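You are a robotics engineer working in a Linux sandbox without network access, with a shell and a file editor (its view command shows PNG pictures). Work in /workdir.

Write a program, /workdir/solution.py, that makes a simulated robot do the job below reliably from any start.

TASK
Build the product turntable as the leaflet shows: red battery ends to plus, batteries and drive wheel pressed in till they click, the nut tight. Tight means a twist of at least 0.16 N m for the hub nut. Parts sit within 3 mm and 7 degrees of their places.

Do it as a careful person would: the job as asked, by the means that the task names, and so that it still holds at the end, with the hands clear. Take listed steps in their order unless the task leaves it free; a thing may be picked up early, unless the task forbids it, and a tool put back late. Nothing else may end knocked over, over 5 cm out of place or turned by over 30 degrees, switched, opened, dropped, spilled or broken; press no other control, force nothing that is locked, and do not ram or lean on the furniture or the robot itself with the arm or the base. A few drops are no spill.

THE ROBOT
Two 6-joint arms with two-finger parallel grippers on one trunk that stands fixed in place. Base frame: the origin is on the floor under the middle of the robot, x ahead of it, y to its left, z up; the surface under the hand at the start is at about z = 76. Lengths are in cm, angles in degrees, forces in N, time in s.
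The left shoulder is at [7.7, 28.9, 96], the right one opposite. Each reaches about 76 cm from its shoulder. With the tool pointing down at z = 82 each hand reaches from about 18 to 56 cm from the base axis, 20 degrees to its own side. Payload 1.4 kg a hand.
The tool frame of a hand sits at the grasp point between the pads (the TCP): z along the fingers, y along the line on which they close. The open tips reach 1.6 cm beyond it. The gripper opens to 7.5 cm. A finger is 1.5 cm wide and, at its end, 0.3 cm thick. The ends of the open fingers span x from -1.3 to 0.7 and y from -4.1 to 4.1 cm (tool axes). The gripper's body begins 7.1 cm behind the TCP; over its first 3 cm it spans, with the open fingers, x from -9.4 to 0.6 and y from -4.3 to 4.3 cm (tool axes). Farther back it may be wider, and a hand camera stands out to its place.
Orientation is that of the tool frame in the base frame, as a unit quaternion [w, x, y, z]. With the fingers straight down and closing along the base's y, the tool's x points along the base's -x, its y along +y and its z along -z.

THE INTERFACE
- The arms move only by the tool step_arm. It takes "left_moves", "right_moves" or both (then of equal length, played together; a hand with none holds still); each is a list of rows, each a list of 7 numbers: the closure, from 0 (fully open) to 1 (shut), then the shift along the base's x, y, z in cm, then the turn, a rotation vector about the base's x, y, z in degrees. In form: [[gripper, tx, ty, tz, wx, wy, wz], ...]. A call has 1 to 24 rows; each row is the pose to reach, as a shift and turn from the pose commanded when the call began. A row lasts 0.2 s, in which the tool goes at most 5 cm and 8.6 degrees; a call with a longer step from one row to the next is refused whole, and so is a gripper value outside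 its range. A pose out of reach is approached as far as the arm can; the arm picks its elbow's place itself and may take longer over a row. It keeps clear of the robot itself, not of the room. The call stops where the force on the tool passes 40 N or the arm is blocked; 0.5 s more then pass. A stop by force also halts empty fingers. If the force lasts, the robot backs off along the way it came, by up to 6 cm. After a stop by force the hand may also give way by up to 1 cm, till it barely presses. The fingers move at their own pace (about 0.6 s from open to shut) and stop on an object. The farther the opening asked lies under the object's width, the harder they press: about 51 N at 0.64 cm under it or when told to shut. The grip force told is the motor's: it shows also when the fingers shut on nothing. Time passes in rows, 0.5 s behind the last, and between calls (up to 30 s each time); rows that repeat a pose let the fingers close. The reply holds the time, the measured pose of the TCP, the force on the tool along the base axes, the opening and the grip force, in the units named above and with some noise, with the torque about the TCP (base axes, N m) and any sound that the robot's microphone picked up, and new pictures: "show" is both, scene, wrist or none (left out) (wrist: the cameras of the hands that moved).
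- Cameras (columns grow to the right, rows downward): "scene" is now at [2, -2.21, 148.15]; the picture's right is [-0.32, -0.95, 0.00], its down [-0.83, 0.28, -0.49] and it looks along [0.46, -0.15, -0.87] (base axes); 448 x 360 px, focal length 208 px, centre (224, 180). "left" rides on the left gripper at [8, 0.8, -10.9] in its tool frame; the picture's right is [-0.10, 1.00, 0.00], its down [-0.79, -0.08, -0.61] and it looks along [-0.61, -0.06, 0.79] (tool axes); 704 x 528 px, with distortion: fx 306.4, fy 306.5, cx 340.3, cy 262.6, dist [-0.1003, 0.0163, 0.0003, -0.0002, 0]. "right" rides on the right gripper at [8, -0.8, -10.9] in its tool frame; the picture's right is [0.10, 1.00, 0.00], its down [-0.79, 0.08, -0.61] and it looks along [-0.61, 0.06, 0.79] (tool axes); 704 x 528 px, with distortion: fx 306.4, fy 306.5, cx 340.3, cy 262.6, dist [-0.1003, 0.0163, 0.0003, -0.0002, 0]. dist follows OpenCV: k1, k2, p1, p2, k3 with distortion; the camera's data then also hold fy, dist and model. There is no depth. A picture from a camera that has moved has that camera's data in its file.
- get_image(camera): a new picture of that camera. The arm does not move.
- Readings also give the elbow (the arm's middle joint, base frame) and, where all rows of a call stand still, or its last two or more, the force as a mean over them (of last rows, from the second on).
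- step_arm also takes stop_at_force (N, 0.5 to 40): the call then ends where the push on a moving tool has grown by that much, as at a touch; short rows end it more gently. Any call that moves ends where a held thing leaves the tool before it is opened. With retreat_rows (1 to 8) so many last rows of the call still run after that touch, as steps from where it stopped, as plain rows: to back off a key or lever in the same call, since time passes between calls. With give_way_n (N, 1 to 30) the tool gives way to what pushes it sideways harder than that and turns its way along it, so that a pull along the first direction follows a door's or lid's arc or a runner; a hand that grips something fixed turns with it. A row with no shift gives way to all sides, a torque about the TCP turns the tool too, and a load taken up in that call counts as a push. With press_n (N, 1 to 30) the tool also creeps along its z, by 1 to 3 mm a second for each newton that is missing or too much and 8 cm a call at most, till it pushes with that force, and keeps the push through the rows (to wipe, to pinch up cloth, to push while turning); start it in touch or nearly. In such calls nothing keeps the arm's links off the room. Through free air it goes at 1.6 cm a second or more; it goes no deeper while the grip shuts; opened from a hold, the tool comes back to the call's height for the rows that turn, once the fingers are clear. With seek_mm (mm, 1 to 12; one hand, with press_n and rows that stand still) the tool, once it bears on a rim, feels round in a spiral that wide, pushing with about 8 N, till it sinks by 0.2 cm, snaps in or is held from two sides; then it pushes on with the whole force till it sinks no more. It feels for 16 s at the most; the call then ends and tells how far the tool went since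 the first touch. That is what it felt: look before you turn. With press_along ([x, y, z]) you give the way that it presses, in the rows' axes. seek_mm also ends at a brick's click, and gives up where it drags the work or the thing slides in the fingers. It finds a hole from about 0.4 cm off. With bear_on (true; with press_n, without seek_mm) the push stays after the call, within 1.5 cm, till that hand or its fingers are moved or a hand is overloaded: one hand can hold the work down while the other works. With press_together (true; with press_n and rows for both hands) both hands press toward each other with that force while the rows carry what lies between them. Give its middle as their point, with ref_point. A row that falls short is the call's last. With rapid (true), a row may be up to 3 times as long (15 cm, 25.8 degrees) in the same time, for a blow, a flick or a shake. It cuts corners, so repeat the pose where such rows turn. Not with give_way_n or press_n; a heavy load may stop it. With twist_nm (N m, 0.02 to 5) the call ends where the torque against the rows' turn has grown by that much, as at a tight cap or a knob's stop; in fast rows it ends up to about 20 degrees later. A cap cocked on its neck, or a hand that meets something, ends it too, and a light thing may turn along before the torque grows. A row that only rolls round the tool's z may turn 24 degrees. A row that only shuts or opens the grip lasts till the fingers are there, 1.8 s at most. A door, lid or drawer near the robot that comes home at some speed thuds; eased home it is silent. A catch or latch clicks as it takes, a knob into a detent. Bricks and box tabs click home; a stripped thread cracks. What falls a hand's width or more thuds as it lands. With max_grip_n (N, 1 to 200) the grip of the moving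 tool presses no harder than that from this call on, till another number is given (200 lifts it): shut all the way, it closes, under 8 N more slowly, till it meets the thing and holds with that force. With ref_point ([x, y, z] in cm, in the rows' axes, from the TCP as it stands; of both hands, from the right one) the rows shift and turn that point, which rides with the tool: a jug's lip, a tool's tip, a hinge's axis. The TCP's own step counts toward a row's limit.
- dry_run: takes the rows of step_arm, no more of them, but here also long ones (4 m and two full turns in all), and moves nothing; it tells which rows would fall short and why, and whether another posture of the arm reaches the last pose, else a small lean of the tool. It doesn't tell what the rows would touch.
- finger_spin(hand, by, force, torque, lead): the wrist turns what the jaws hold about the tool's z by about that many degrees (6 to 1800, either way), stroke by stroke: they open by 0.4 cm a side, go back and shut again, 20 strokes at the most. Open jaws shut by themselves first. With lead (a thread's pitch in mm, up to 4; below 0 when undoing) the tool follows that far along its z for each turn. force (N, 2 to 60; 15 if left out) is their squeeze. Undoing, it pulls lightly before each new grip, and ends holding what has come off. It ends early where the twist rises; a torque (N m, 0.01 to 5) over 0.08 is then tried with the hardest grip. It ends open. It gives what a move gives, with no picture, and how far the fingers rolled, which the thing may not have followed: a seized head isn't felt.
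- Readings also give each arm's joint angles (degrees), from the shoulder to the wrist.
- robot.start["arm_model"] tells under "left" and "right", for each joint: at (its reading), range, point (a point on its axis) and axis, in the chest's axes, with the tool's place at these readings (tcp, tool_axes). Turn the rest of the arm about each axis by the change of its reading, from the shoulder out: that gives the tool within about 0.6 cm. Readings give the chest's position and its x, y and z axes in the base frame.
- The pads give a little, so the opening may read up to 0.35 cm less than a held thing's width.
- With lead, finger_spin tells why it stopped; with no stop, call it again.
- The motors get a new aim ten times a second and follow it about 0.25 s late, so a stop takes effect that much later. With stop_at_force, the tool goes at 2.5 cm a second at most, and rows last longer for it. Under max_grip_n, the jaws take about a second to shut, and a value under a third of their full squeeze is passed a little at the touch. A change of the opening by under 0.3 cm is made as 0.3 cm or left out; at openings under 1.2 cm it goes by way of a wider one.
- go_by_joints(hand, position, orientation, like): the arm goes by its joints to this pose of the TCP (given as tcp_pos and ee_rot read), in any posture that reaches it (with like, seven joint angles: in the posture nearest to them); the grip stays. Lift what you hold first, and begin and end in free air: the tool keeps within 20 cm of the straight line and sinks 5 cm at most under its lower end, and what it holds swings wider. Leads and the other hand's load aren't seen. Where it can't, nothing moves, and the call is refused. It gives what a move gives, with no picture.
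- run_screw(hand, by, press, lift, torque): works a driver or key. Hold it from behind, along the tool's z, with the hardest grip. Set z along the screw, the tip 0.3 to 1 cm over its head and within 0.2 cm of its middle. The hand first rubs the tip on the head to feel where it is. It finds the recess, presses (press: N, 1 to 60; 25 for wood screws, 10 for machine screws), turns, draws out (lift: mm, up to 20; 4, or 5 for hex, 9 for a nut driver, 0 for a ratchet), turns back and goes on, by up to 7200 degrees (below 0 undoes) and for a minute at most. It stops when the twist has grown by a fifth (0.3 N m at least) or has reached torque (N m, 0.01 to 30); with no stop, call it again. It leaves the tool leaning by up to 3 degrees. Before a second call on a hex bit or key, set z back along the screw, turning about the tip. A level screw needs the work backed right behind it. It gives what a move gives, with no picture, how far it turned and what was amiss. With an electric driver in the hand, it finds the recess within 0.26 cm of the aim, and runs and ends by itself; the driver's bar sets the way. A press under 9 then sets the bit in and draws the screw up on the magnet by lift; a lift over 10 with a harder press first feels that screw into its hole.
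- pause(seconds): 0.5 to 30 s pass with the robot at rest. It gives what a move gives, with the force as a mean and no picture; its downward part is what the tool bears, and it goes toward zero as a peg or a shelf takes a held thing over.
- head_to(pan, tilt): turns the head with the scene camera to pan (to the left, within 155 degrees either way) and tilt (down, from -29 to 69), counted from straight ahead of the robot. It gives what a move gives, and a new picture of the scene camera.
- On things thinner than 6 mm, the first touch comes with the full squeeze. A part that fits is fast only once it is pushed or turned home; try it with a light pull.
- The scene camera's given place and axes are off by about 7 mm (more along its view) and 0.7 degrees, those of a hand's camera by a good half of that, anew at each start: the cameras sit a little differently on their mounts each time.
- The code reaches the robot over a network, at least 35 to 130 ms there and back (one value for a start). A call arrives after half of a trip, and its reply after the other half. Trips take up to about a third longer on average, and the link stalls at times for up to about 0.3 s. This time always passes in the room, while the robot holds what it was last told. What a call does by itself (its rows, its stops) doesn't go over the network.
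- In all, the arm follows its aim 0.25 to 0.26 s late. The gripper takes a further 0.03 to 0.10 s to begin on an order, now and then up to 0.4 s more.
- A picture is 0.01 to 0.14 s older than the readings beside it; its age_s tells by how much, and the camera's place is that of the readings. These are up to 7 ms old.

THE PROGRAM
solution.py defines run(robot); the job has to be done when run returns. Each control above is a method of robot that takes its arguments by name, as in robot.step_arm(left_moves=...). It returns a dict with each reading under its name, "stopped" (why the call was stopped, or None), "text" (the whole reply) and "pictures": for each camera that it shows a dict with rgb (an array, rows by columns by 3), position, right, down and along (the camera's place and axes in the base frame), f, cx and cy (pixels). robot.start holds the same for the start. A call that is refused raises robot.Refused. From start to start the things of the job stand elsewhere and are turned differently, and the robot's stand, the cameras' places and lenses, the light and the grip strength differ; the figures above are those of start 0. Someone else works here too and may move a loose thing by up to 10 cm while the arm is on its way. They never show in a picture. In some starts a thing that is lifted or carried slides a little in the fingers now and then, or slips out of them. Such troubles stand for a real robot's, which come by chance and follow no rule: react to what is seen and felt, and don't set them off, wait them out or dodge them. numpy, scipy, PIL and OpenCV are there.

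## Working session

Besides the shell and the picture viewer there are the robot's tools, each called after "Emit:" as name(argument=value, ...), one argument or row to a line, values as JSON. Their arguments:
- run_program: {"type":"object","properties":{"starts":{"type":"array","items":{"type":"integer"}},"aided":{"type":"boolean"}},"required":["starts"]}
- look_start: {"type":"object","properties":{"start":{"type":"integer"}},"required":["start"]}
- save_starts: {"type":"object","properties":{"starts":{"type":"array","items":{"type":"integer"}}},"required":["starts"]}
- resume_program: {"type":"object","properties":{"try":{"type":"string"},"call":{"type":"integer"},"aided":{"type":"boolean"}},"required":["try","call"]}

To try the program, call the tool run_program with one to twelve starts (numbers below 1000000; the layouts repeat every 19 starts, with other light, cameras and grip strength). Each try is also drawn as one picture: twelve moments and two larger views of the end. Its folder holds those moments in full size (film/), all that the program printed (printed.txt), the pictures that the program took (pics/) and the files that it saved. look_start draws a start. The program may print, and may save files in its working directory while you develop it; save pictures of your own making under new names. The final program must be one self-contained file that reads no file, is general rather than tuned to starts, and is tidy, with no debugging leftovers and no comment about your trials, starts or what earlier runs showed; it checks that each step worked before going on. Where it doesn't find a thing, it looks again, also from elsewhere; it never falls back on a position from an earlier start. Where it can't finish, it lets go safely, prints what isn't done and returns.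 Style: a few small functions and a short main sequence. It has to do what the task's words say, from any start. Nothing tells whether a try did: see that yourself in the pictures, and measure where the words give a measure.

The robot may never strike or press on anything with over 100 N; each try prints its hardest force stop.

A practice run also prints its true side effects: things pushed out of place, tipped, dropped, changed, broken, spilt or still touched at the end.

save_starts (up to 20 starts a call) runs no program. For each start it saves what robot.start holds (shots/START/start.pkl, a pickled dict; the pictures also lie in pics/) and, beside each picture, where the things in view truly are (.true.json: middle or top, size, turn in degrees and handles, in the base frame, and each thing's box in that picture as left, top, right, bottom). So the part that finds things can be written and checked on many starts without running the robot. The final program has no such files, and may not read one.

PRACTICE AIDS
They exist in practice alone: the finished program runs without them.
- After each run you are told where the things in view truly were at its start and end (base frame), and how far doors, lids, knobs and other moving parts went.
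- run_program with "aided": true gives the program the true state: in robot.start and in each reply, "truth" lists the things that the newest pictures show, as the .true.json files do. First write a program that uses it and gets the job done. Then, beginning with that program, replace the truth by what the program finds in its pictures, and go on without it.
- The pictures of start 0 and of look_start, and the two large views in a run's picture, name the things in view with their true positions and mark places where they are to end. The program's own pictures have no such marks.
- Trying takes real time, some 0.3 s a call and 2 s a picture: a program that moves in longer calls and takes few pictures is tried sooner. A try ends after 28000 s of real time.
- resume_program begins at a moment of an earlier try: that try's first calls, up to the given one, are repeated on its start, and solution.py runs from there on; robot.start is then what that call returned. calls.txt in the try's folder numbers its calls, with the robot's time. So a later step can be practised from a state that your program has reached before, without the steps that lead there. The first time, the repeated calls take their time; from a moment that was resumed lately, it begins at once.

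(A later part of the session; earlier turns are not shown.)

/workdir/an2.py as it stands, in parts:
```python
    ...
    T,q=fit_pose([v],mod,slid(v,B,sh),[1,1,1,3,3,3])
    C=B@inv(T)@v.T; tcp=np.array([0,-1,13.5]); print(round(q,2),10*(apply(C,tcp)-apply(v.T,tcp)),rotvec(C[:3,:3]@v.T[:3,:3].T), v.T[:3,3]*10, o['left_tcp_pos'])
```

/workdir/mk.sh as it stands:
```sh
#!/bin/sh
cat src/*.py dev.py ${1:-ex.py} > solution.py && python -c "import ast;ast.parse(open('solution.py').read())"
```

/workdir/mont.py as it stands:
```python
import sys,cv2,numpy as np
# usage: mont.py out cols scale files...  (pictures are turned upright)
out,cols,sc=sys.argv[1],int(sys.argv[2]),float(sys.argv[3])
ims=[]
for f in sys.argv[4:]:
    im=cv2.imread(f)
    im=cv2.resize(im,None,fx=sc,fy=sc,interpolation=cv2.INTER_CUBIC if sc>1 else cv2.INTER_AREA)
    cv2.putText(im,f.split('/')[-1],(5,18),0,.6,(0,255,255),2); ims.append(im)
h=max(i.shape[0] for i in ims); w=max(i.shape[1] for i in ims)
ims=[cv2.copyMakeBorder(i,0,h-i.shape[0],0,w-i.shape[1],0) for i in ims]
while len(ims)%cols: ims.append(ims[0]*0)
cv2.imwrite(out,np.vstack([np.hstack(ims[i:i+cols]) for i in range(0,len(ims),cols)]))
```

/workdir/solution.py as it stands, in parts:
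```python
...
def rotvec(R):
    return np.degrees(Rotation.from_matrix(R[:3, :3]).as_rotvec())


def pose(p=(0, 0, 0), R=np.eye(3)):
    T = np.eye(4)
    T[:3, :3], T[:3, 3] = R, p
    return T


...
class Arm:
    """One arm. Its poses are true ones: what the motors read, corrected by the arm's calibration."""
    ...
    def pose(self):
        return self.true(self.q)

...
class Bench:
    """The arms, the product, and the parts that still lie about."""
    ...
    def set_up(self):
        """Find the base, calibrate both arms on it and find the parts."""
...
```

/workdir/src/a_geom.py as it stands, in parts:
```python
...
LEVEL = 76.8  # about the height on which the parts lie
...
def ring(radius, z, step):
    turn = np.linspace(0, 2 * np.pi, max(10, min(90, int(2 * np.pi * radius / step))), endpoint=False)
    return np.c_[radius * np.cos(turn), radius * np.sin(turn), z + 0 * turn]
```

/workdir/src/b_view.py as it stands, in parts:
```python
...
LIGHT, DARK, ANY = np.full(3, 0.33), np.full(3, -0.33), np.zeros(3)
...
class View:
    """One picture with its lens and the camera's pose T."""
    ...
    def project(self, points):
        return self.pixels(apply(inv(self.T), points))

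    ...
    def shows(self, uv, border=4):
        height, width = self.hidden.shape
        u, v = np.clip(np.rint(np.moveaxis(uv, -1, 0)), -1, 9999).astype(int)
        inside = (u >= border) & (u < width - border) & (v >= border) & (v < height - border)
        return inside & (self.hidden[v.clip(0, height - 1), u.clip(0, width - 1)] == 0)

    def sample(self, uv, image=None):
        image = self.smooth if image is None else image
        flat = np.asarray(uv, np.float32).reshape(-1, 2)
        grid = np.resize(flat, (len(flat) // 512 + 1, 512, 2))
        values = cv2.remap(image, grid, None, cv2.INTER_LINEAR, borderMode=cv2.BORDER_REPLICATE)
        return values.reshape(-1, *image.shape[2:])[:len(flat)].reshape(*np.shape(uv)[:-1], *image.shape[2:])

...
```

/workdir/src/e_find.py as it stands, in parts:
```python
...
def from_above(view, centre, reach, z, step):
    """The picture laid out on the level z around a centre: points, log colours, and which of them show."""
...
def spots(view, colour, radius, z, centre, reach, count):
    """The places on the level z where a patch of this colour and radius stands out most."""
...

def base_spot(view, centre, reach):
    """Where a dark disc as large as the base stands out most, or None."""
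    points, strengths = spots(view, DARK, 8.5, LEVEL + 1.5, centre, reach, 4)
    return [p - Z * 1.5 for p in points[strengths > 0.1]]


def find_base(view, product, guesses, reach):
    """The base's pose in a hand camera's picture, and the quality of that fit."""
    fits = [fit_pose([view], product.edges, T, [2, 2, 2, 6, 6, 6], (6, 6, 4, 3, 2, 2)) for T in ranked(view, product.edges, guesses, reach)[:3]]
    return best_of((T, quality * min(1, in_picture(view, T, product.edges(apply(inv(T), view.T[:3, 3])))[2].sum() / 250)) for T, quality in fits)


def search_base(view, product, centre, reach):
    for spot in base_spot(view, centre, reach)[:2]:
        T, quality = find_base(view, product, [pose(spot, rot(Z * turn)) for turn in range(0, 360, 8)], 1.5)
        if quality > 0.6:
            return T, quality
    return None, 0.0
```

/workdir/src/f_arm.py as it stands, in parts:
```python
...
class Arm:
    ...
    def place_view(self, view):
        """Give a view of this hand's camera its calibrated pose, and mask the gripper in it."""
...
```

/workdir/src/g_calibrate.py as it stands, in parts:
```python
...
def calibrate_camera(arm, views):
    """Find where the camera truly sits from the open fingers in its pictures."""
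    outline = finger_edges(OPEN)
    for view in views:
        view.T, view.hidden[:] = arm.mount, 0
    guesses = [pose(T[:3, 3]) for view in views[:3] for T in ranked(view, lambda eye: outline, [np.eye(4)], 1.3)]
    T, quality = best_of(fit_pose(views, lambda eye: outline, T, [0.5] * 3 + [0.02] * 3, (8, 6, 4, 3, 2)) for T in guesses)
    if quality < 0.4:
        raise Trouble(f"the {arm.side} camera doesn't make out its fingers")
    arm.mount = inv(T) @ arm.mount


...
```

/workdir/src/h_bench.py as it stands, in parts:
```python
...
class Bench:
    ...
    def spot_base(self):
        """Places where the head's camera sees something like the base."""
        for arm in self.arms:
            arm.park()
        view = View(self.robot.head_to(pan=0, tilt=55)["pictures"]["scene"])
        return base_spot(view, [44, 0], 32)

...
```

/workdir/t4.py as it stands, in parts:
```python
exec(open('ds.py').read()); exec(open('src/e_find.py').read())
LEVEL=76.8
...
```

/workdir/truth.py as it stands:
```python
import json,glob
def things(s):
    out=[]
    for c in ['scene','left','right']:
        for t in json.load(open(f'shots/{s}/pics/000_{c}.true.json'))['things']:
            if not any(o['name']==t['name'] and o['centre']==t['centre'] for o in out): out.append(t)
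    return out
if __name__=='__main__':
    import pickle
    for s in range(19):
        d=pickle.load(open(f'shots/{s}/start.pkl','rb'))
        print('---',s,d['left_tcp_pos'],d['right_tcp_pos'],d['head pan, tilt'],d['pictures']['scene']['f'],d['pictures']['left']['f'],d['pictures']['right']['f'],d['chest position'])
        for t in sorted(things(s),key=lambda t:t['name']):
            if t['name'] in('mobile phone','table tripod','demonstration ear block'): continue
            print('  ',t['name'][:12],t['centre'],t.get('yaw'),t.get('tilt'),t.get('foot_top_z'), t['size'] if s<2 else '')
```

View /workdir/v/a.png

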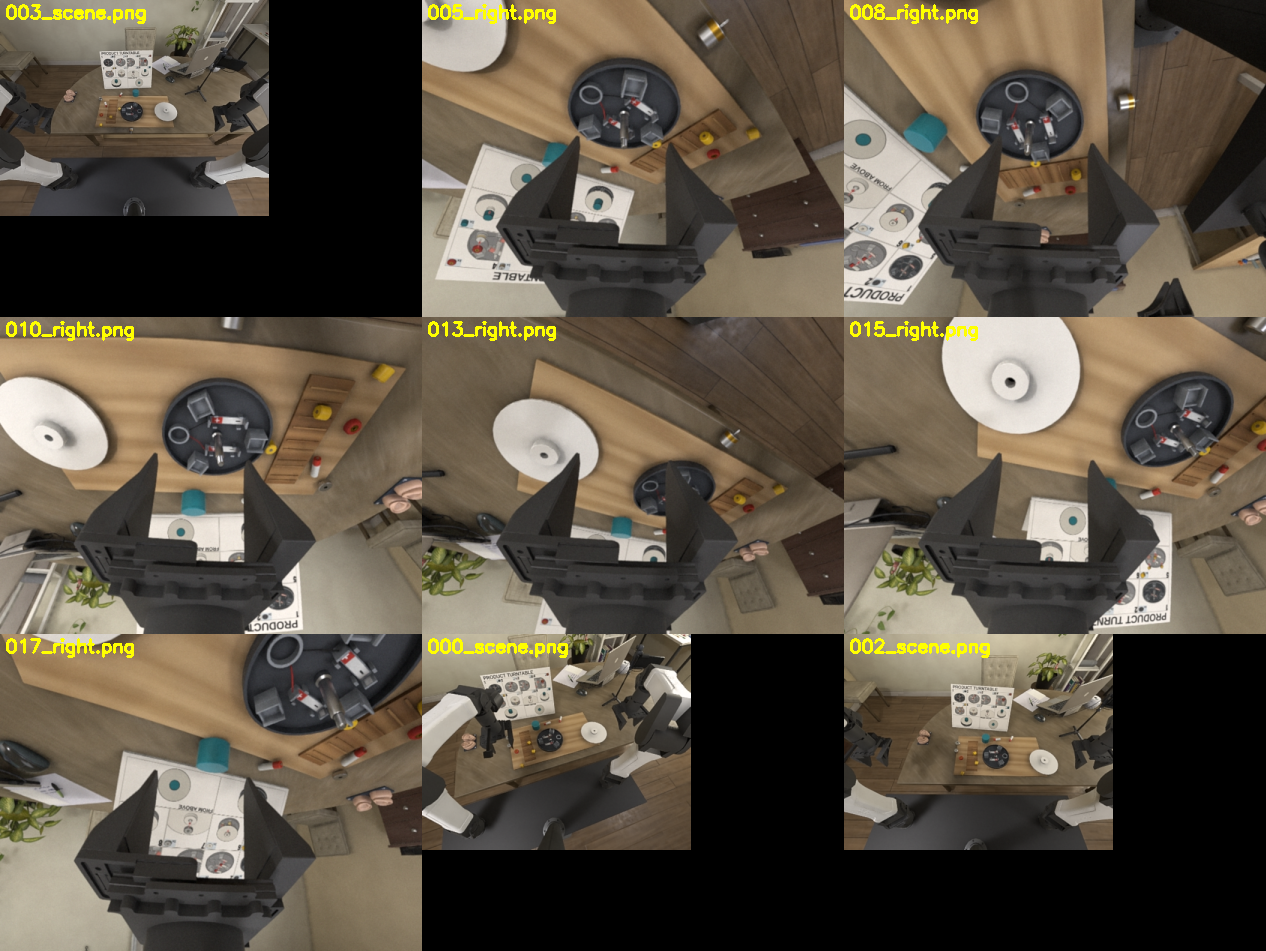

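```bash
cd /workdir && cat > dev.py <<'EOF'


# ================================================================ development only
import pickle, time, builtins, os
np.set_printoptions(suppress=True,precision=2,linewidth=200)
REPLAY=os.environ.get('REPLAY')
LOG=None if REPLAY else open('log.txt','w')
SPY=[]
def log(*a): builtins.print(f'[{SPY[0].n if SPY else 0}]',*a,file=LOG,flush=True)
TRUTH={}
def _strip(o):
    o=dict(o)
    if o.get('pictures'): o['pictures']={k:{a:b for a,b in p.items() if a!='rgb'} for k,p in o['pictures'].items()}
    return o
class Spy:
    def __init__(s,r):
        s.r=r; s.n=0; s.start=r.start; s.Refused=r.Refused; s.take(r.start); SPY[:]=[s]
        s.f=None if REPLAY else open('calls.pkl','wb')
        s.save('start',{},r.start)
    def save(s,k,a,o):
        if s.f: pickle.dump((k,a,_strip(o)),s.f); s.f.flush()
    def take(s,o):
        if o.get('truth'):
            for n in {t['name'] for t in o['truth']}: TRUTH[n]=[t for t in o['truth'] if t['name']==n]
    def __getattr__(s,k):
        def f(**a):
            try: o=getattr(s.r,k)(**a)
            except s.Refused as e:
                s.save(k,a,{'refused':str(e)}); log('REFUSED',k,e); raise
            s.n+=1; s.take(o); s.save(k,a,o)
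            if o.get('stopped') or 'out of reach' in o.get('text','') and k!='dry_run': log('STOP',k,o.get('stopped'),o['text'].split('time_s')[0][:300])
            return o
        return f
_look=Arm.look
def look(self):
    v=_look(self); v.n=self.robot.n; v.side=self.side; v.gains=self.gains; VIEWS.append(v); return v
Arm.look=look
VIEWS=[]
EOF
cat > rp.py <<'EOF'
"""Replay of a recorded run: from rp import *; S,robot=load('runs/010_start0')"""
import os,pickle,glob,sys,cv2,numpy as np,types
os.environ['REPLAY']='1'
class Refused(Exception): pass
class End(BaseException): pass
def records(d):
    out=[]
    with open(d+'/calls.pkl','rb') as f:
        while True:
            try: out.append(pickle.load(f))
            except EOFError: break
    files={c:sorted(glob.glob(f'{d}/pics/*_{c}.png'),key=lambda p:int(os.path.basename(p).split('_')[0])) for c in('scene','left','right')}
    for k,a,o in out:
        for c,p in (o.get('pictures') or {}).items(): p['file']=files[c].pop(0) if files[c] else None
    return out
def with_rgb(o):
    o=dict(o)
    if o.get('pictures'): o['pictures']={c:dict(p,rgb=cv2.imread(p['file'])[...,::-1].copy()) for c,p in o['pictures'].items()}
    return o
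class Robot:
    Refused=Refused
    def __init__(s,d,stop=10**9): s.rec=records(d); s.start=with_rgb(s.rec[0][2]); s.i=0; s.stop=stop; s.warned=False
    def __getattr__(s,k):
        def f(**a):
            s.i+=1
            if s.i>=len(s.rec) or s.i>s.stop: raise End()
            n,b,o=s.rec[s.i]
            if n!=k: print('replay: call',s.i,'was',n,'now',k); raise End()
            if not s.warned and any(key.endswith('moves') and (np.shape(a[key])!=np.shape(b.get(key)) or abs(np.array(a[key])-b[key]).max()>.05) for key in a):
                print('replay: diverges at',s.i); s.warned=True
            if 'refused' in o: raise Refused(o['refused'])
            return with_rgb(o)
        return f
def module(path='solution.py'):
    S=types.ModuleType('S'); exec(compile(open(path).read(),path,'exec'),S.__dict__); return S
def source(extra=''):
    S=types.ModuleType('S')
    for f in sorted(glob.glob('src/*.py'))+['dev.py']: exec(compile(open(f).read(),f,'exec'),S.__dict__)
    return S
def rundir(x):
    return sorted(glob.glob(f'runs/{x}*'))[0] if not os.path.isdir(str(x)) else x
EOF
cat > ex.py <<'EOF'
def run(robot):
    t0=time.process_time()
    b=Bench(Spy(robot)); b.set_up()
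    log('cpu',time.process_time()-t0,'calls',b.robot.n)
    for a in b.arms: log(a.side,a.errors,a.mount[:3,3],a.gains)
    B=b.product.pose; log('base',B[:3,3],rotvec(B))
    for p in b.loose: log(p.kind.name,None if p.pose is None else (p.pose[:3,3],p.pose[:3,2]))
EOF
./mk.sh
```

```text
(no output)
```

Emit:
run_program(
  starts=[0,4],
  aided=true,
)

```text
start 0: the program crashed; ended at 7 s after 3 calls; force stops 0; side effects: none; picture: runs/010_start0/film.png
truly, at the start (base frame, cm): turntable base middle [41.5, -11.7, 80.7], turned -91.0 degrees; roller middle [29.9, 8.8, 77.8], turned -118.0 degrees; roller middle [36.4, 0.4, 78.4], turned -101.0 degrees; roller middle [43.0, 1.8, 78.5], turned 127.0 degrees; motor middle [44.8, 13.9, 78.4], turned -25.0 degrees; platter middle [37.9, -41.4, 78.2], turned 21.0 degrees; plinth middle [54.5, -5.6, 78.9], turned 80.0 degrees; battery middle [55.4, -23.7, 77.5], turned 148.0 degrees; battery middle [55.0, -13.6, 77.5], turned 97.0 degrees; drive wheel middle [40.2, 10.5, 77.3], turned 69.0 degrees; hub nut middle [51.3, 13.8, 77.5], turned -80.0 degrees; ribbed parts board middle [42.6, 3.3, 77.2], turned -91.0 degrees; birch work board middle [43.4, -14.0, 76.4], turned -91.0 degrees; table tripod middle [60.1, -67.8, 94.2], turned -90.0 degrees; mobile phone middle [55.3, -75.5, 108.4], turned -112.0 degrees; demonstration ear block middle [56.5, 38.4, 78.1], turned -90.0 degrees
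truly, at the end (base frame, cm): turntable base middle [41.5, -11.7, 80.7], turned -91.0 degrees; roller middle [29.9, 8.8, 77.8], turned -118.0 degrees; roller middle [36.4, 0.4, 78.4], turned -101.0 degrees; roller middle [43.0, 1.8, 78.5], turned 127.0 degrees; motor middle [44.8, 13.9, 78.4], turned -25.0 degrees; platter middle [37.9, -41.4, 78.2], turned 21.0 degrees; plinth middle [54.5, -5.6, 78.9], turned 80.0 degrees; battery middle [55.4, -23.7, 77.5], turned 148.0 degrees; battery middle [55.0, -13.6, 77.5], turned 97.0 degrees; drive wheel middle [40.2, 10.5, 77.3], turned 69.0 degrees; hub nut middle [51.3, 13.8, 77.5], turned -80.0 degrees; table tripod middle [60.1, -67.8, 94.2], turned -90.0 degrees; mobile phone middle [55.3, -75.5, 108.4], turned -112.0 degrees; ribbed parts board middle [42.6, 3.3, 77.2], turned -91.0 degrees; birch work board middle [43.4, -14.0, 76.4], turned -91.0 degrees
truly, parts that move: camera swivel arm turns from -90 (shut) to 90 (open) degrees: -0 at the start, -0 to -0 on the way, -0 at the end
Traceback (most recent call last):
  File "solution.py", line 952, in run
    b=Bench(Spy(robot)); b.set_up()
                         ~~~~~~~~^^
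  File "solution.py", line 893, in set_up
    views = self.look_around(arm, centre, SURVEY)
  File "solution.py", line 885, in look_around
    arm.travel(T, OPEN)
    ~~~~~~~~~~^^^^^^^^^
  File "solution.py", line 711, in travel
    self.follow([self.within_limits(T) + self.sag for T in stops])
    ~~~~~~~~~~~^^^^^^^^^^^^^^^^^^^^^^^^^^^^^^^^^^^^^^^^^^^^^^^^^^^
  File "solution.py", line 696, in follow
    self.step(path[first:first + 24])
    ~~~~~~~~~^^^^^^^^^^^^^^^^^^^^^^^^
  File "solution.py", line 680, in step
    raise Trouble(f"the {self.side} arm was stopped: {self.reply['stopped'] or 'out of reach'}")
<run_path>.Trouble: the left arm was stopped: out of reach

start 4: the program crashed; ended at 22 s after 15 calls; force stops 0; side effects: none; picture: runs/010_start4/film.png
truly, at the start (base frame, cm): turntable base middle [50.6, 1.5, 80.7], turned -91.0 degrees; roller middle [39.2, 23.1, 77.8], turned 163.0 degrees; roller middle [45.4, 16.6, 78.4], turned -94.0 degrees; roller middle [52.7, 10.8, 77.7], turned 144.0 degrees; motor middle [34.9, 1.8, 77.2], turned -92.0 degrees; platter middle [50.4, -24.4, 78.2], turned -173.0 degrees; plinth middle [68.4, -1.9, 78.7], turned -75.0 degrees; battery middle [57.3, 22.1, 77.5], turned -160.0 degrees; drive wheel middle [47.9, 24.3, 77.3], turned -177.0 degrees; hub nut middle [62.6, 27.0, 77.5], turned -121.0 degrees; birch work board middle [52.5, -0.8, 76.4], turned -91.0 degrees; ribbed parts board middle [51.7, 16.5, 77.2], turned -91.0 degrees
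truly, at the end (base frame, cm): turntable base middle [50.6, 1.5, 80.7], turned -91.0 degrees; roller middle [39.2, 23.1, 77.8], turned 163.0 degrees; roller middle [45.4, 16.6, 78.4], turned -94.0 degrees; roller middle [52.7, 10.8, 77.7], turned 144.0 degrees; motor middle [34.9, 1.8, 77.2], turned -92.0 degrees; platter middle [50.4, -24.4, 78.2], turned -173.0 degrees; plinth middle [68.4, -1.9, 78.7], turned -75.0 degrees; battery middle [67.8, 10.8, 77.3], turned 167.0 degrees; battery middle [57.3, 22.1, 77.5], turned -160.0 degrees; drive wheel middle [47.9, 24.3, 77.3], turned -177.0 degrees; hub nut middle [62.6, 27.0, 77.5], turned -121.0 degrees; birch work board middle [52.5, -0.8, 76.4], turned -91.0 degrees; ribbed parts board middle [51.7, 16.5, 77.2], turned -91.0 degrees; turntable leaflet middle [86.1, 5.3, 89.3], turned -88.0 degrees; right mouse button middle [84.8, -35.4, 78.5], slid to -0.0 (shut 0.0, open 0.1); mouse wheel middle [85.5, -36.7, 78.4], turned to -0.0 degrees (shut 0.0, open 360.0)
truly, parts that move: right mouse button slides from 0 (shut) to 1 (open) mm: -0 at the start, -0 to -0 on the way, -0 at the end; mouse wheel turns from 0 (shut) to 360 (open) degrees: -0 at the start, -0 to -0 on the way, -0 at the end; left mouse button slides from 0 (shut) to 1 (open) mm: -0 at the start, -0 to -0 on the way, -0 at the end
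Traceback (most recent call last):
  File "solution.py", line 952, in run
    b=Bench(Spy(robot)); b.set_up()
                         ~~~~~~~~^^
  File "solution.py", line 894, in set_up
    self.product.pose = calibrate(arm, views, self.product, centre)
                        ~~~~~~~~~^^^^^^^^^^^^^^^^^^^^^^^^^^^^^^^^^^
  File "solution.py", line 844, in calibrate
    raise Trouble(f"the {arm.side} camera doesn't see the base well enough")
<run_path>.Trouble: the right camera doesn't see the base well enough
```

```bash
cd /workdir && cat runs/010_start0/log.txt; cat > t6.py <<'EOF'
from rp import *
import sys
r=records('runs/010_start0')
k,a,o=r[-1]; print(np.round(a['left_moves'],1)); print(o['text'][:1500]); print(r[-2][2]['left_tcp_pos'])
S=source(); R=Robot('runs/010_start4')
b=S.Bench(S.Spy(R))
fb=S.find_base
def f(view,*a):
    T,q=fb(view,*a); print('  find',None if T is None else (T[:3,3],S.rotvec(T)),q); return T,q
S.find_base=f
try: b.set_up()
except (End,S.Trouble) as e: print(repr(e))
for a in b.arms: print(a.errors,a.mount[:3,3])
EOF
time python t6.py
```

```text
[3] STOP step_arm None 
[[  0.   -1.4  -2.3   0.1   0.    0.    1.3]
 [  0.   -2.9  -4.4   0.1   0.    0.    2.7]
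 [  0.   -4.6  -6.3  -0.2   0.    0.    4. ]
 [  0.   -6.3  -8.1  -0.7   0.    0.    5.3]
 [  0.   -8.   -9.7  -1.3   0.    0.    6.7]
 [  0.   -9.8 -11.1  -2.2   0.    0.    8. ]
 [  0.  -11.6 -12.4  -3.2   0.    0.    9.3]
 [  0.  -13.3 -13.4  -4.4   0.    0.   10.7]
 [  0.  -14.9 -14.3  -5.7   0.    0.   12. ]]
time_s: 6.8
left_tcp_pos: [14.91, 32.77, 95.14]
left_ee_rot: [-0.005, -0.078, 0.997, -0.001]
left_ft_force: [0.0, 0.2, 0.5]
left_moment: [0.03, 0.07, 0.02]
left_width: 7.5
left_grip_force: 0.0
left_joint angles: [-14.6, -30.2, 0.0, 133.2, 77.6, 90.0, -5.7]
left_elbow: [-4.9, 27.11, 118.79]
left hand out of reach, approached as far as the arm can: row 7 (row 7: the arm would meet the robot's body; short by 0.7 cm and 0.0 degrees)
right_tcp_pos: [25.53, -47.3, 98.61]
right_ee_rot: [-0.002, 0.003, 1.0, -0.006]
right_ft_force: [0.2, -0.2, 0.2]
right_moment: [0.02, 0.0, -0.03]
right_width: 7.5
right_grip_force: 0.0
right_joint angles: [-35.4, 4.8, 0.0, 98.2, 76.8, 90.7, -35.1]
right_elbow: [9.42, -32.5, 122.29]
left joints allow a turn about the tool's z of: [20.0, 0.0]
chest position: [0.01, 0.0, 95.99]
chest axes: [[1.0, 0.0, 0.0], [0.0, 1.0, 0.0], [0.0, 0.0, 1.0]]
head pan, tilt: [-0.1, 55.0]
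[25.82, 44.99, 97.85]
Trouble("the right camera doesn't see the base well enough")
[0. 0. 0. 0. 0. 0. 0. 0. 0.] [  8.06   0.75 -10.9 ]
[0. 0. 0. 0. 0. 0. 0. 0. 0.] [  8.6   -0.65 -11.1 ]
real	0m1.153s
user	0m1.227s
sys	0m0.089s
```

```bash
cd /workdir && python - <<'EOF'
import re
s=open('src/g_calibrate.py').read()
s=s.replace("""    for view in views:
        T, quality = find_base(arm.place_view(view), product, [base], 4) if base is not None else (None, 0)
""","""    for view in views:
        arm.place_view(view)
        T, quality = find_base(view, product, [base], 4) if base is not None else (None, 0)
""")
open('src/g_calibrate.py','w').write(s)
EOF
cat > t7.py <<'EOF'
from rp import *
S=source()
for d in ['runs/010_start0','runs/010_start4']:
    r=records(d)
    o=with_rgb([o for k,a,o in r if k=='head_to'][0])
    v=S.View(o['pictures']['scene'])
    print(S.spots(v,S.DARK,8.5,78.3,[44,0],32,5))
    P,C,sh=S.from_above(v,[44,0],45,78.3,.2)
    cv2.imwrite('v/top%s.png'%d[-1],(np.exp(C)-15)[...,::-1].clip(0,255))
EOF
python t7.py; python t6.py | tail -22; python mont.py v/a.png 2 1 v/top0.png v/top4.png
```

```text
(array([[ 12.  ,  31.75,  78.3 ],
       [ 12.  , -17.12,  78.3 ],
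       [ 43.88, -10.75,  78.3 ],
       [ 75.75, -32.  ,  78.3 ],
       [ 50.25,  31.75,  78.3 ]]), array([0.3 , 0.21, 0.2 , 0.15, 0.12], dtype=float32))
(array([[ 50.25,  -0.12,  78.3 ],
       [ 12.  , -19.25,  78.3 ],
       [ 12.  ,  16.88,  78.3 ],
       [ 69.38, -32.  ,  78.3 ],
       [ 37.5 , -32.  ,  78.3 ]]), array([0.25, 0.24, 0.18, 0.09, 0.07], dtype=float32))
right_tcp_pos: [25.53, -47.3, 98.61]
right_ee_rot: [-0.002, 0.003, 1.0, -0.006]
right_ft_force: [0.2, -0.2, 0.2]
right_moment: [0.02, 0.0, -0.03]
right_width: 7.5
right_grip_force: 0.0
right_joint angles: [-35.4, 4.8, 0.0, 98.2, 76.8, 90.7, -35.1]
right_elbow: [9.42, -32.5, 122.29]
left joints allow a turn about the tool's z of: [20.0, 0.0]
chest position: [0.01, 0.0, 95.99]
chest axes: [[1.0, 0.0, 0.0], [0.0, 1.0, 0.0], [0.0, 0.0, 1.0]]
head pan, tilt: [-0.1, 55.0]
[25.82, 44.99, 97.85]
  find (array([51.29,  1.73, 76.53]), array([ -0.09,  -2.65, -88.76])) 0.8480734402408693
  find (array([50.3 ,  2.27, 76.81]), array([  0.07,  -0.06, -90.34])) 0.88586895354485
  find (array([50.26,  2.11, 76.82]), array([ -0.18,   0.13, -89.5 ])) 0.878123630687773
  find (array([50.4 ,  2.18, 76.37]), array([ -0.26,  -0.07, -90.41])) 0.7513248997557199
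  find (array([50.41,  2.23, 76.49]), array([ -0.05,  -0.05, -89.87])) 0.8676011551447272
  find (array([50.71,  2.46, 77.  ]), array([  0.21,   0.03, -90.22])) 0.8999538853286957
End()
[0. 0. 0. 0. 0. 0. 0. 0. 0.] [  8.06   0.75 -10.9 ]
[-0.   -0.13  0.19  0.15 -1.9   2.   -0.    0.    0.14] [  8.6   -0.65 -11.1 ][ WARN:0@0.437] global loadsave.cpp:1063 imwrite_ Unsupported depth image for selected encoder is fallbacked to CV_8U.
```

View /workdir/v/a.png

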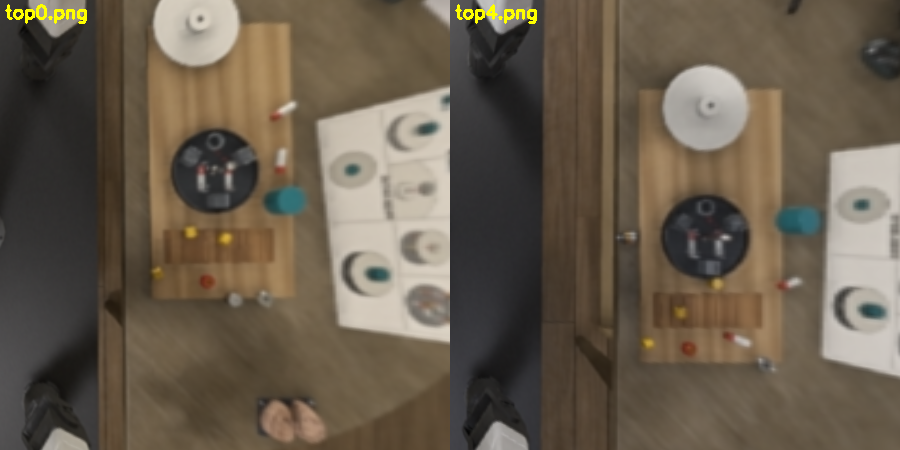

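```bash
cd /workdir && python - <<'EOF'
s=open('src/e_find.py').read()
a=s.index('def base_spot'); b=s.index('def find_base')
s=s[:a]+'''def base_spots(view, centre, reach):
    """The places of discs as large as the base that are darker than what lies all around them, the clearest first."""
    scored = []
    for point in spots(view, DARK, 8.5, LEVEL + 1.5, centre, reach, 6)[0]:
        inside, outside = (view.project(point + radius * ring(1, 0, 0.1)) for radius in (6, 11.5))
        contrast = np.log((view.sample(inside) + 15) / (view.sample(outside) + 15))[view.shows(inside) & view.shows(outside)] @ DARK
        scored.append((np.percentile(contrast, 25) if len(contrast) > 20 else 0, point - Z * 1.5))
    return [point for score, point in sorted(scored, key=lambda entry: -entry[0]) if score > 0.15]


'''+s[b:]
s=s.replace('base_spot(view, centre, reach)[:2]','base_spots(view, centre, reach)[:2]')
open('src/e_find.py','w').write(s)
s=open('src/h_bench.py').read()
s=s.replace('return base_spot(view','return base_spots(view')
open('src/h_bench.py','w').write(s)
EOF
cat > t7.py <<'EOF'
from rp import *
import truth
S=source()
for s in range(19):
    d=pickle.load(open(f'shots/{s}/start.pkl','rb'))
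    v=S.View(d['pictures']['scene'])
    print(s,[t['centre'] for t in truth.things(s) if t['name']=='turntable base'],S.base_spots(v,[44,0],32))
EOF
python t7.py; ./mk.sh
```

```text
0 [[41.5, -11.7, 80.7]] [array([12.  , 31.75, 76.8 ]), array([60.88, 19.  , 76.8 ])]
1 [[30.7, -9.4, 80.7]] [array([ 33.25, -10.75,  76.8 ])]
2 [[40.5, -4.4, 80.7]] []
3 [[41.8, -16.1, 80.7]] [array([56.62, 19.  , 76.8 ])]
4 [[50.6, 1.5, 80.7]] []
5 [[36.2, -13.2, 80.7]] [array([50.25, 10.5 , 76.8 ])]
6 [[45.4, -1.7, 80.7]] [array([46.  , -4.38, 76.8 ])]
7 [[35.5, -11.8, 80.7]] [array([ 37.5 , -10.75,  76.8 ]), array([12. , 27.5, 76.8]), array([ 56.62, -21.38,  76.8 ])]
8 [[45.4, -7.4, 80.7]] [array([46.  , -8.62, 76.8 ]), array([12.  , 31.75, 76.8 ])]
9 [[36.4, -0.7, 80.7]] []
10 [[51.8, 2.8, 80.7]] []
11 [[35.3, 2.2, 80.7]] [array([12. , 27.5, 76.8])]
12 [[34.4, -8.7, 80.7]] []
13 [[45.5, -1.8, 80.7]] []
14 [[40.2, -9.8, 80.7]] [array([41.75, -8.62, 76.8 ]), array([12.  , 25.38, 76.8 ])]
15 [[35.5, -11.8, 80.7]] [array([12.  , 31.75, 76.8 ])]
16 [[34.5, 2.7, 80.7]] [array([12.  , 29.62, 76.8 ])]
17 [[50.5, -6.8, 80.7]] [array([ 54.5 , -19.25,  76.8 ])]
18 [[40.5, -11.8, 80.7]] [array([12.  , 31.75, 76.8 ])]
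```

Emit:
run_program(
  starts=[0,4,10,3],
  aided=true,
)

```text
start 0: the program ran to its end; ended at 46 s after 27 calls; force stops 0; side effects: none; picture: runs/011_start0/film.png
truly, at the start (base frame, cm): turntable base middle [41.5, -11.7, 80.7], turned -91.0 degrees; roller middle [29.9, 8.8, 77.8], turned -118.0 degrees; roller middle [36.4, 0.4, 78.4], turned -101.0 degrees; roller middle [43.0, 1.8, 78.5], turned 127.0 degrees; motor middle [44.8, 13.9, 78.4], turned -25.0 degrees; platter middle [37.9, -41.4, 78.2], turned 21.0 degrees; plinth middle [54.5, -5.6, 78.9], turned 80.0 degrees; battery middle [55.4, -23.7, 77.5], turned 148.0 degrees; battery middle [55.0, -13.6, 77.5], turned 97.0 degrees; drive wheel middle [40.2, 10.5, 77.3], turned 69.0 degrees; hub nut middle [51.3, 13.8, 77.5], turned -80.0 degrees; ribbed parts board middle [42.6, 3.3, 77.2], turned -91.0 degrees; birch work board middle [43.4, -14.0, 76.4], turned -91.0 degrees; table tripod middle [60.1, -67.8, 94.2], turned -90.0 degrees; mobile phone middle [55.3, -75.5, 108.4], turned -112.0 degrees; demonstration ear block middle [56.5, 38.4, 78.1], turned -90.0 degrees
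truly, at the end (base frame, cm): turntable base middle [41.5, -11.7, 80.7], turned -91.0 degrees; roller middle [29.9, 8.8, 77.8], turned -118.0 degrees; roller middle [36.4, 0.4, 78.4], turned -101.0 degrees; roller middle [43.0, 1.8, 78.5], turned 127.0 degrees; motor middle [44.8, 13.9, 78.4], turned -25.0 degrees; platter middle [37.9, -41.4, 78.2], turned 21.0 degrees; plinth middle [54.5, -5.6, 78.9], turned 80.0 degrees; battery middle [55.4, -23.7, 77.5], turned 148.0 degrees; battery middle [55.0, -13.6, 77.5], turned 97.0 degrees; drive wheel middle [40.2, 10.5, 77.3], turned 69.0 degrees; hub nut middle [51.3, 13.8, 77.5], turned -80.0 degrees; ribbed parts board middle [42.6, 3.3, 77.2], turned -91.0 degrees; birch work board middle [43.4, -14.0, 76.4], turned -91.0 degrees; turntable leaflet middle [75.0, -2.2, 89.3], turned -96.0 degrees; demonstration ear block middle [56.5, 38.4, 78.1], turned -90.0 degrees; table tripod middle [60.1, -67.8, 94.2], turned -90.0 degrees
truly, parts that move: camera swivel arm turns from -90 (shut) to 90 (open) degrees: -0 at the start, -0 to -0 on the way, -0 at the end; right mouse button slides from 0 (shut) to 1 (open) mm: -0 at the start, -0 to -0 on the way, -0 at the end

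start 4: the program ran to its end; ended at 47 s after 28 calls; force stops 0; side effects: none; picture: runs/011_start4/film.png
truly, at the start (base frame, cm): turntable base middle [50.6, 1.5, 80.7], turned -91.0 degrees; roller middle [39.2, 23.1, 77.8], turned 163.0 degrees; roller middle [45.4, 16.6, 78.4], turned -94.0 degrees; roller middle [52.7, 10.8, 77.7], turned 144.0 degrees; motor middle [34.9, 1.8, 77.2], turned -92.0 degrees; platter middle [50.4, -24.4, 78.2], turned -173.0 degrees; plinth middle [68.4, -1.9, 78.7], turned -75.0 degrees; battery middle [57.3, 22.1, 77.5], turned -160.0 degrees; drive wheel middle [47.9, 24.3, 77.3], turned -177.0 degrees; hub nut middle [62.6, 27.0, 77.5], turned -121.0 degrees; birch work board middle [52.5, -0.8, 76.4], turned -91.0 degrees; ribbed parts board middle [51.7, 16.5, 77.2], turned -91.0 degrees
truly, at the end (base frame, cm): turntable base middle [50.6, 1.5, 80.7], turned -91.0 degrees; roller middle [45.4, 16.6, 78.4], turned -94.0 degrees; roller middle [52.7, 10.8, 77.7], turned 144.0 degrees; motor middle [34.9, 1.8, 77.2], turned -92.0 degrees; platter middle [50.4, -24.4, 78.2], turned -173.0 degrees; plinth middle [68.4, -1.9, 78.7], turned -75.0 degrees; battery middle [67.8, 10.8, 77.3], turned 167.0 degrees; battery middle [57.3, 22.1, 77.5], turned -160.0 degrees; drive wheel middle [47.9, 24.3, 77.3], turned -177.0 degrees; hub nut middle [62.6, 27.0, 77.5], turned -121.0 degrees; ribbed parts board middle [51.7, 16.5, 77.2], turned -91.0 degrees; birch work board middle [52.5, -0.8, 76.4], turned -91.0 degrees; turntable leaflet middle [86.1, 5.3, 89.3], turned -88.0 degrees; mobile phone middle [65.3, -60.5, 108.4], turned -112.0 degrees; table tripod middle [70.1, -52.8, 94.2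], turned -90.0 degrees
truly, parts that move: right mouse button slides from 0 (shut) to 1 (open) mm: -0 at the start, -0 to -0 on the way, -0 at the end; mouse wheel turns from 0 (shut) to 360 (open) degrees: -0 at the start, -0 to -0 on the way, -0 at the end; left mouse button slides from 0 (shut) to 1 (open) mm: -0 at the start, -0 to -0 on the way, -0 at the end

start 10: the program crashed; ended at 23 s after 15 calls; force stops 0; side effects: none; picture: runs/011_start10/film.png
truly, at the start (base frame, cm): turntable base middle [51.8, 2.8, 80.7], turned -86.0 degrees; roller middle [51.2, 13.2, 77.7], turned -17.0 degrees; roller middle [55.6, 24.5, 77.8], turned -50.0 degrees; motor middle [46.3, 31.5, 77.2], turned 2.0 degrees; platter middle [46.5, -23.6, 78.2], turned -43.0 degrees; plinth middle [66.7, -9.6, 78.9], turned -8.0 degrees; battery middle [38.5, 2.2, 77.3], turned 19.0 degrees; battery middle [66.6, 4.0, 77.5], turned 31.0 degrees; drive wheel middle [50.8, 25.9, 77.3], turned -86.0 degrees; hub nut middle [37.9, 9.4, 76.9], turned 70.0 degrees; birch work board middle [54.0, 0.7, 76.4], turned -86.0 degrees; ribbed parts board middle [51.9, 17.8, 77.2], turned -86.0 degrees
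truly, at the end (base frame, cm): turntable base middle [51.8, 2.8, 80.7], turned -86.0 degrees; roller middle [68.7, 18.1, 76.9], turned 80.0 degrees; roller middle [51.2, 13.2, 77.7], turned -17.0 degrees; roller middle [55.6, 24.5, 77.8], turned -50.0 degrees; motor middle [46.3, 31.5, 77.2], turned 2.0 degrees; platter middle [46.5, -23.6, 78.2], turned -43.0 degrees; plinth middle [66.7, -9.6, 78.9], turned -8.0 degrees; battery middle [38.5, 2.2, 77.3], turned 19.0 degrees; battery middle [66.6, 4.0, 77.5], turned 31.0 degrees; drive wheel middle [50.8, 25.9, 77.3], turned -86.0 degrees; hub nut middle [37.9, 9.4, 76.9], turned 70.0 degrees; ribbed parts board middle [51.9, 17.8, 77.2], turned -86.0 degrees; birch work board middle [54.0, 0.7, 76.4], turned -86.0 degrees; turntable leaflet middle [85.1, 18.6, 89.3], turned -94.0 degrees; mobile phone middle [65.3, -60.4, 108.4], turned -112.0 degrees; table tripod middle [70.1, -52.7, 94.2], turned -90.0 degrees
Traceback (most recent call last):
  File "solution.py", line 957, in run
    b=Bench(Spy(robot)); b.set_up()
                         ~~~~~~~~^^
  File "solution.py", line 899, in set_up
    self.product.pose = calibrate(arm, views, self.product, centre)
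                        ~~~~~~~~~^^^^^^^^^^^^^^^^^^^^^^^^^^^^^^^^^^
  File "solution.py", line 849, in calibrate
    raise Trouble(f"the {arm.side} camera doesn't see the base well enough")
<run_path>.Trouble: the left camera doesn't see the base well enough

start 3: the program ran to its end; ended at 47 s after 29 calls; force stops 0; side effects: none; picture: runs/011_start3/film.png
truly, at the start (base frame, cm): turntable base middle [41.8, -16.1, 80.7], turned -169.0 degrees; roller middle [59.0, -13.9, 77.8], turned -65.0 degrees; roller middle [50.7, 9.1, 77.7], turned 172.0 degrees; roller middle [42.3, -6.7, 77.8], turned -2.0 degrees; motor middle [29.7, -2.0, 77.2], turned 86.0 degrees; platter middle [43.1, -41.1, 78.2], turned -112.0 degrees; plinth middle [61.8, -27.4, 78.9], turned 143.0 degrees; battery middle [59.9, -6.0, 77.5], turned 150.0 degrees; battery middle [38.9, 13.1, 77.5], turned -168.0 degrees; drive wheel middle [46.0, 11.3, 77.3], turned -90.0 degrees; hub nut middle [58.2, 11.4, 77.5], turned 1.0 degrees; ribbed parts board middle [46.5, 3.2, 77.2], turned -90.0 degrees; birch work board middle [47.5, -14.0, 76.4], turned -90.0 degrees; demonstration ear block middle [61.5, 38.4, 78.1], turned -90.0 degrees
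truly, at the end (base frame, cm): turntable base middle [41.8, -16.1, 80.7], turned -169.0 degrees; roller middle [59.0, -13.9, 77.8], turned -65.0 degrees; roller middle [50.7, 9.1, 77.7], turned 172.0 degrees; roller middle [42.3, -6.7, 77.8], turned -2.0 degrees; motor middle [29.7, -2.0, 77.2], turned 86.0 degrees; platter middle [43.1, -41.1, 78.2], turned -112.0 degrees; plinth middle [61.8, -27.4, 78.9], turned 143.0 degrees; battery middle [59.9, -6.0, 77.5], turned 150.0 degrees; battery middle [38.9, 13.1, 77.5], turned -168.0 degrees; drive wheel middle [46.0, 11.3, 77.3], turned -90.0 degrees; hub nut middle [58.2, 11.4, 77.5], turned 1.0 degrees; ribbed parts board middle [46.5, 3.2, 77.2], turned -90.0 degrees; birch work board middle [47.5, -14.0, 76.4], turned -90.0 degrees; turntable leaflet middle [80.4, -12.2, 89.3], turned -97.0 degrees
truly, parts that move: right mouse button slides from 0 (shut) to 1 (open) mm: -0 at the start, -0 to -0 on the way, -0 at the end
```

```bash
cd /workdir && cat runs/011_start{0,4,3}/log.txt; cat > t6.py <<'EOF'
from rp import *
import sys
S=source(); R=Robot(sys.argv[1])
b=S.Bench(S.Spy(R))
fb=S.find_base
def f(view,*a):
    T,q=fb(view,*a); print('  find',None if T is None else (T[:3,3],S.rotvec(T)),q); return T,q
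S.find_base=f
try: b.set_up()
except (End,S.Trouble) as e: print(repr(e))
for a in b.arms: print(a.errors,a.mount[:3,3])
print([t for t in R.rec[5][2]['truth'] if t['name'] in('roller','battery')][:2])
EOF
python t6.py runs/011_start10; python mont.py v/a.png 3 0.6 runs/011_start10/pics/0*_left.png
```

```text
[27] cpu 38.254869573 calls 27
[27] left [-0.76  0.93 -0.73  3.65 -0.08 -1.35  0.12 -0.03  0.23] [  8.06   0.6  -10.36] [1.15 1.15 1.23]
[27] right [ 0.   -0.28 -0.82 -1.4   0.74  0.9   0.   -0.    0.05] [  7.61  -0.3  -10.42] [0.88 0.88 0.89]
[27] base [ 41.16 -11.74  76.67] [ -0.    -0.   -90.15]
[27] platter (array([ 39.46, -42.77,  77.92]), array([ 0.01, -0.03,  1.  ]))
[27] plinth (array([54.16, -5.34, 79.15]), array([0.05, 0.01, 1.  ]))
[27] drive wheel (array([39.57, 10.57, 77.42]), array([ 0.01, -0.01,  1.  ]))
[27] battery (array([ 56.92, -23.78,  77.6 ]), array([-0.85,  0.52,  0.02]))
[27] battery (array([ 56.67, -13.6 ,  77.37]), array([-0.12,  0.99,  0.  ]))
[27] roller (array([38.21,  1.13, 77.68]), array([0.18, 0.98, 0.02]))
[27] roller (array([42.51,  1.98, 77.89]), array([-0.58,  0.81,  0.08]))
[27] roller (array([35.58,  0.19, 78.02]), array([ 0.19,  0.98, -0.  ]))
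[27] motor (array([46.11, 14.26, 78.38]), array([ 0.01, -0.02,  1.  ]))
[27] hub nut (array([50.71, 14.03, 77.53]), array([-0.06, -0.02,  1.  ]))
[28] cpu 35.286125547 calls 28
[28] left [-0.94 -0.51  0.41  0.6   0.1  -2.78 -0.23  0.1   0.03] [  8.01   1.11 -10.73] [1.12 1.15 1.12]
[28] right [ 0.   -0.26  0.51 -0.04 -1.93  1.73  0.   -0.    0.16] [  8.6   -0.65 -11.1 ] [0.9  0.91 0.87]
[28] base [50.66  2.34 76.71] [ -0.    -0.   -90.13]
[28] platter (array([ 50.84, -23.68,  78.19]), array([ 0.04, -0.02,  1.  ]))
[28] plinth (array([68.09, -0.66, 79.13]), array([ 0.24, -0.  ,  0.97]))
[28] drive wheel (array([47.49, 25.26, 77.34]), array([-0.,  0.,  1.]))
[28] battery (array([57.29, 22.85, 77.43]), array([-0.94, -0.35,  0.02]))
[28] battery (array([67.99, 12.1 , 77.21]), array([-0.98,  0.15,  0.08]))
[28] roller (array([45.27, 18.38, 77.78]), array([ 0.08,  1.  , -0.  ]))
[28] roller (array([52.56, 12.02, 77.6 ]), array([-0.04,  0.05,  1.  ]))
[28] roller (array([38.97, 23.99, 77.5 ]), array([-0.95,  0.31,  0.  ]))
[28] motor (array([35.28,  2.91, 77.37]), array([-1.  ,  0.04,  0.04]))
[28] hub nut (array([62.2 , 28.24, 77.55]), array([-0.03, -0.02,  1.  ]))
[29] cpu 38.651433972 calls 29
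[29] left [-1.51  1.61 -1.96  5.5   3.73 -0.55  0.36 -0.16  0.03] [  7.8    1.09 -10.53] [0.99 1.04 1.04]
[29] right [ 0.   -0.3  -0.79 -2.18 -0.41 -0.02  0.   -0.    0.07] [  7.99  -0.57 -11.09] [0.96 0.97 0.93]
[29] base [ 42.73 -15.11  76.75] [  -0.    -0.  -166.4]
[29] platter (array([ 45.46, -43.38,  77.03]), array([-0.02, -0.01,  1.  ]))
[29] plinth (array([ 62.65, -26.73,  79.5 ]), array([ 0.02, -0.01,  1.  ]))
[29] drive wheel (array([45.61, 12.62, 77.54]), array([-0.04,  0.01,  1.  ]))
[29] battery (array([61.49, -5.33, 77.38]), array([-0.9 ,  0.43,  0.05]))
[29] battery (array([60.36, -4.22, 77.49]), array([-0.89,  0.45,  0.02]))
[29] roller (array([42.81, -5.77, 77.62]), array([1., 0., 0.]))
[29] roller (array([ 60.05, -12.35,  77.49]), array([-0.46,  0.89,  0.  ]))
[29] roller (array([50.56, 10.59, 77.81]), array([-0.01, -0.01,  1.  ]))
[29] motor (array([31.53, -1.8 , 77.53]), array([-1.  , -0.03,  0.05]))
[29] hub nut (array([57.97, 13.17, 77.54]), array([-0.01, -0.04,  1.  ]))
  find (array([50.1 ,  3.72, 76.68]), array([  5.09,   0.58, -77.57])) 0.22536221589718497
  find None 0.0
  find (array([51.19,  3.23, 76.21]), array([  0.52,   1.45, -89.53])) 0.38954737195497346
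Trouble("the left camera doesn't see the base well enough")
[0. 0. 0. 0. 0. 0. 0. 0. 0.] [  8.19   0.69 -11.15]
[0. 0. 0. 0. 0. 0. 0. 0. 0.] [  7.94  -0.85 -10.85]
[{'name': 'roller', 'centre': [68.7, 18.1, 76.9], 'size': [1.8, 2.0, 2.0], 'yaw': 80.0, 'tilt': 90, 'foot_top_z': [76.0, 77.8]}, {'name': 'roller', 'centre': [51.2, 13.2, 77.7], 'size': [1.8, 2.0, 2.0], 'yaw': -17.0, 'tilt': 90, 'foot_top_z': [76.8, 78.6]}]
```

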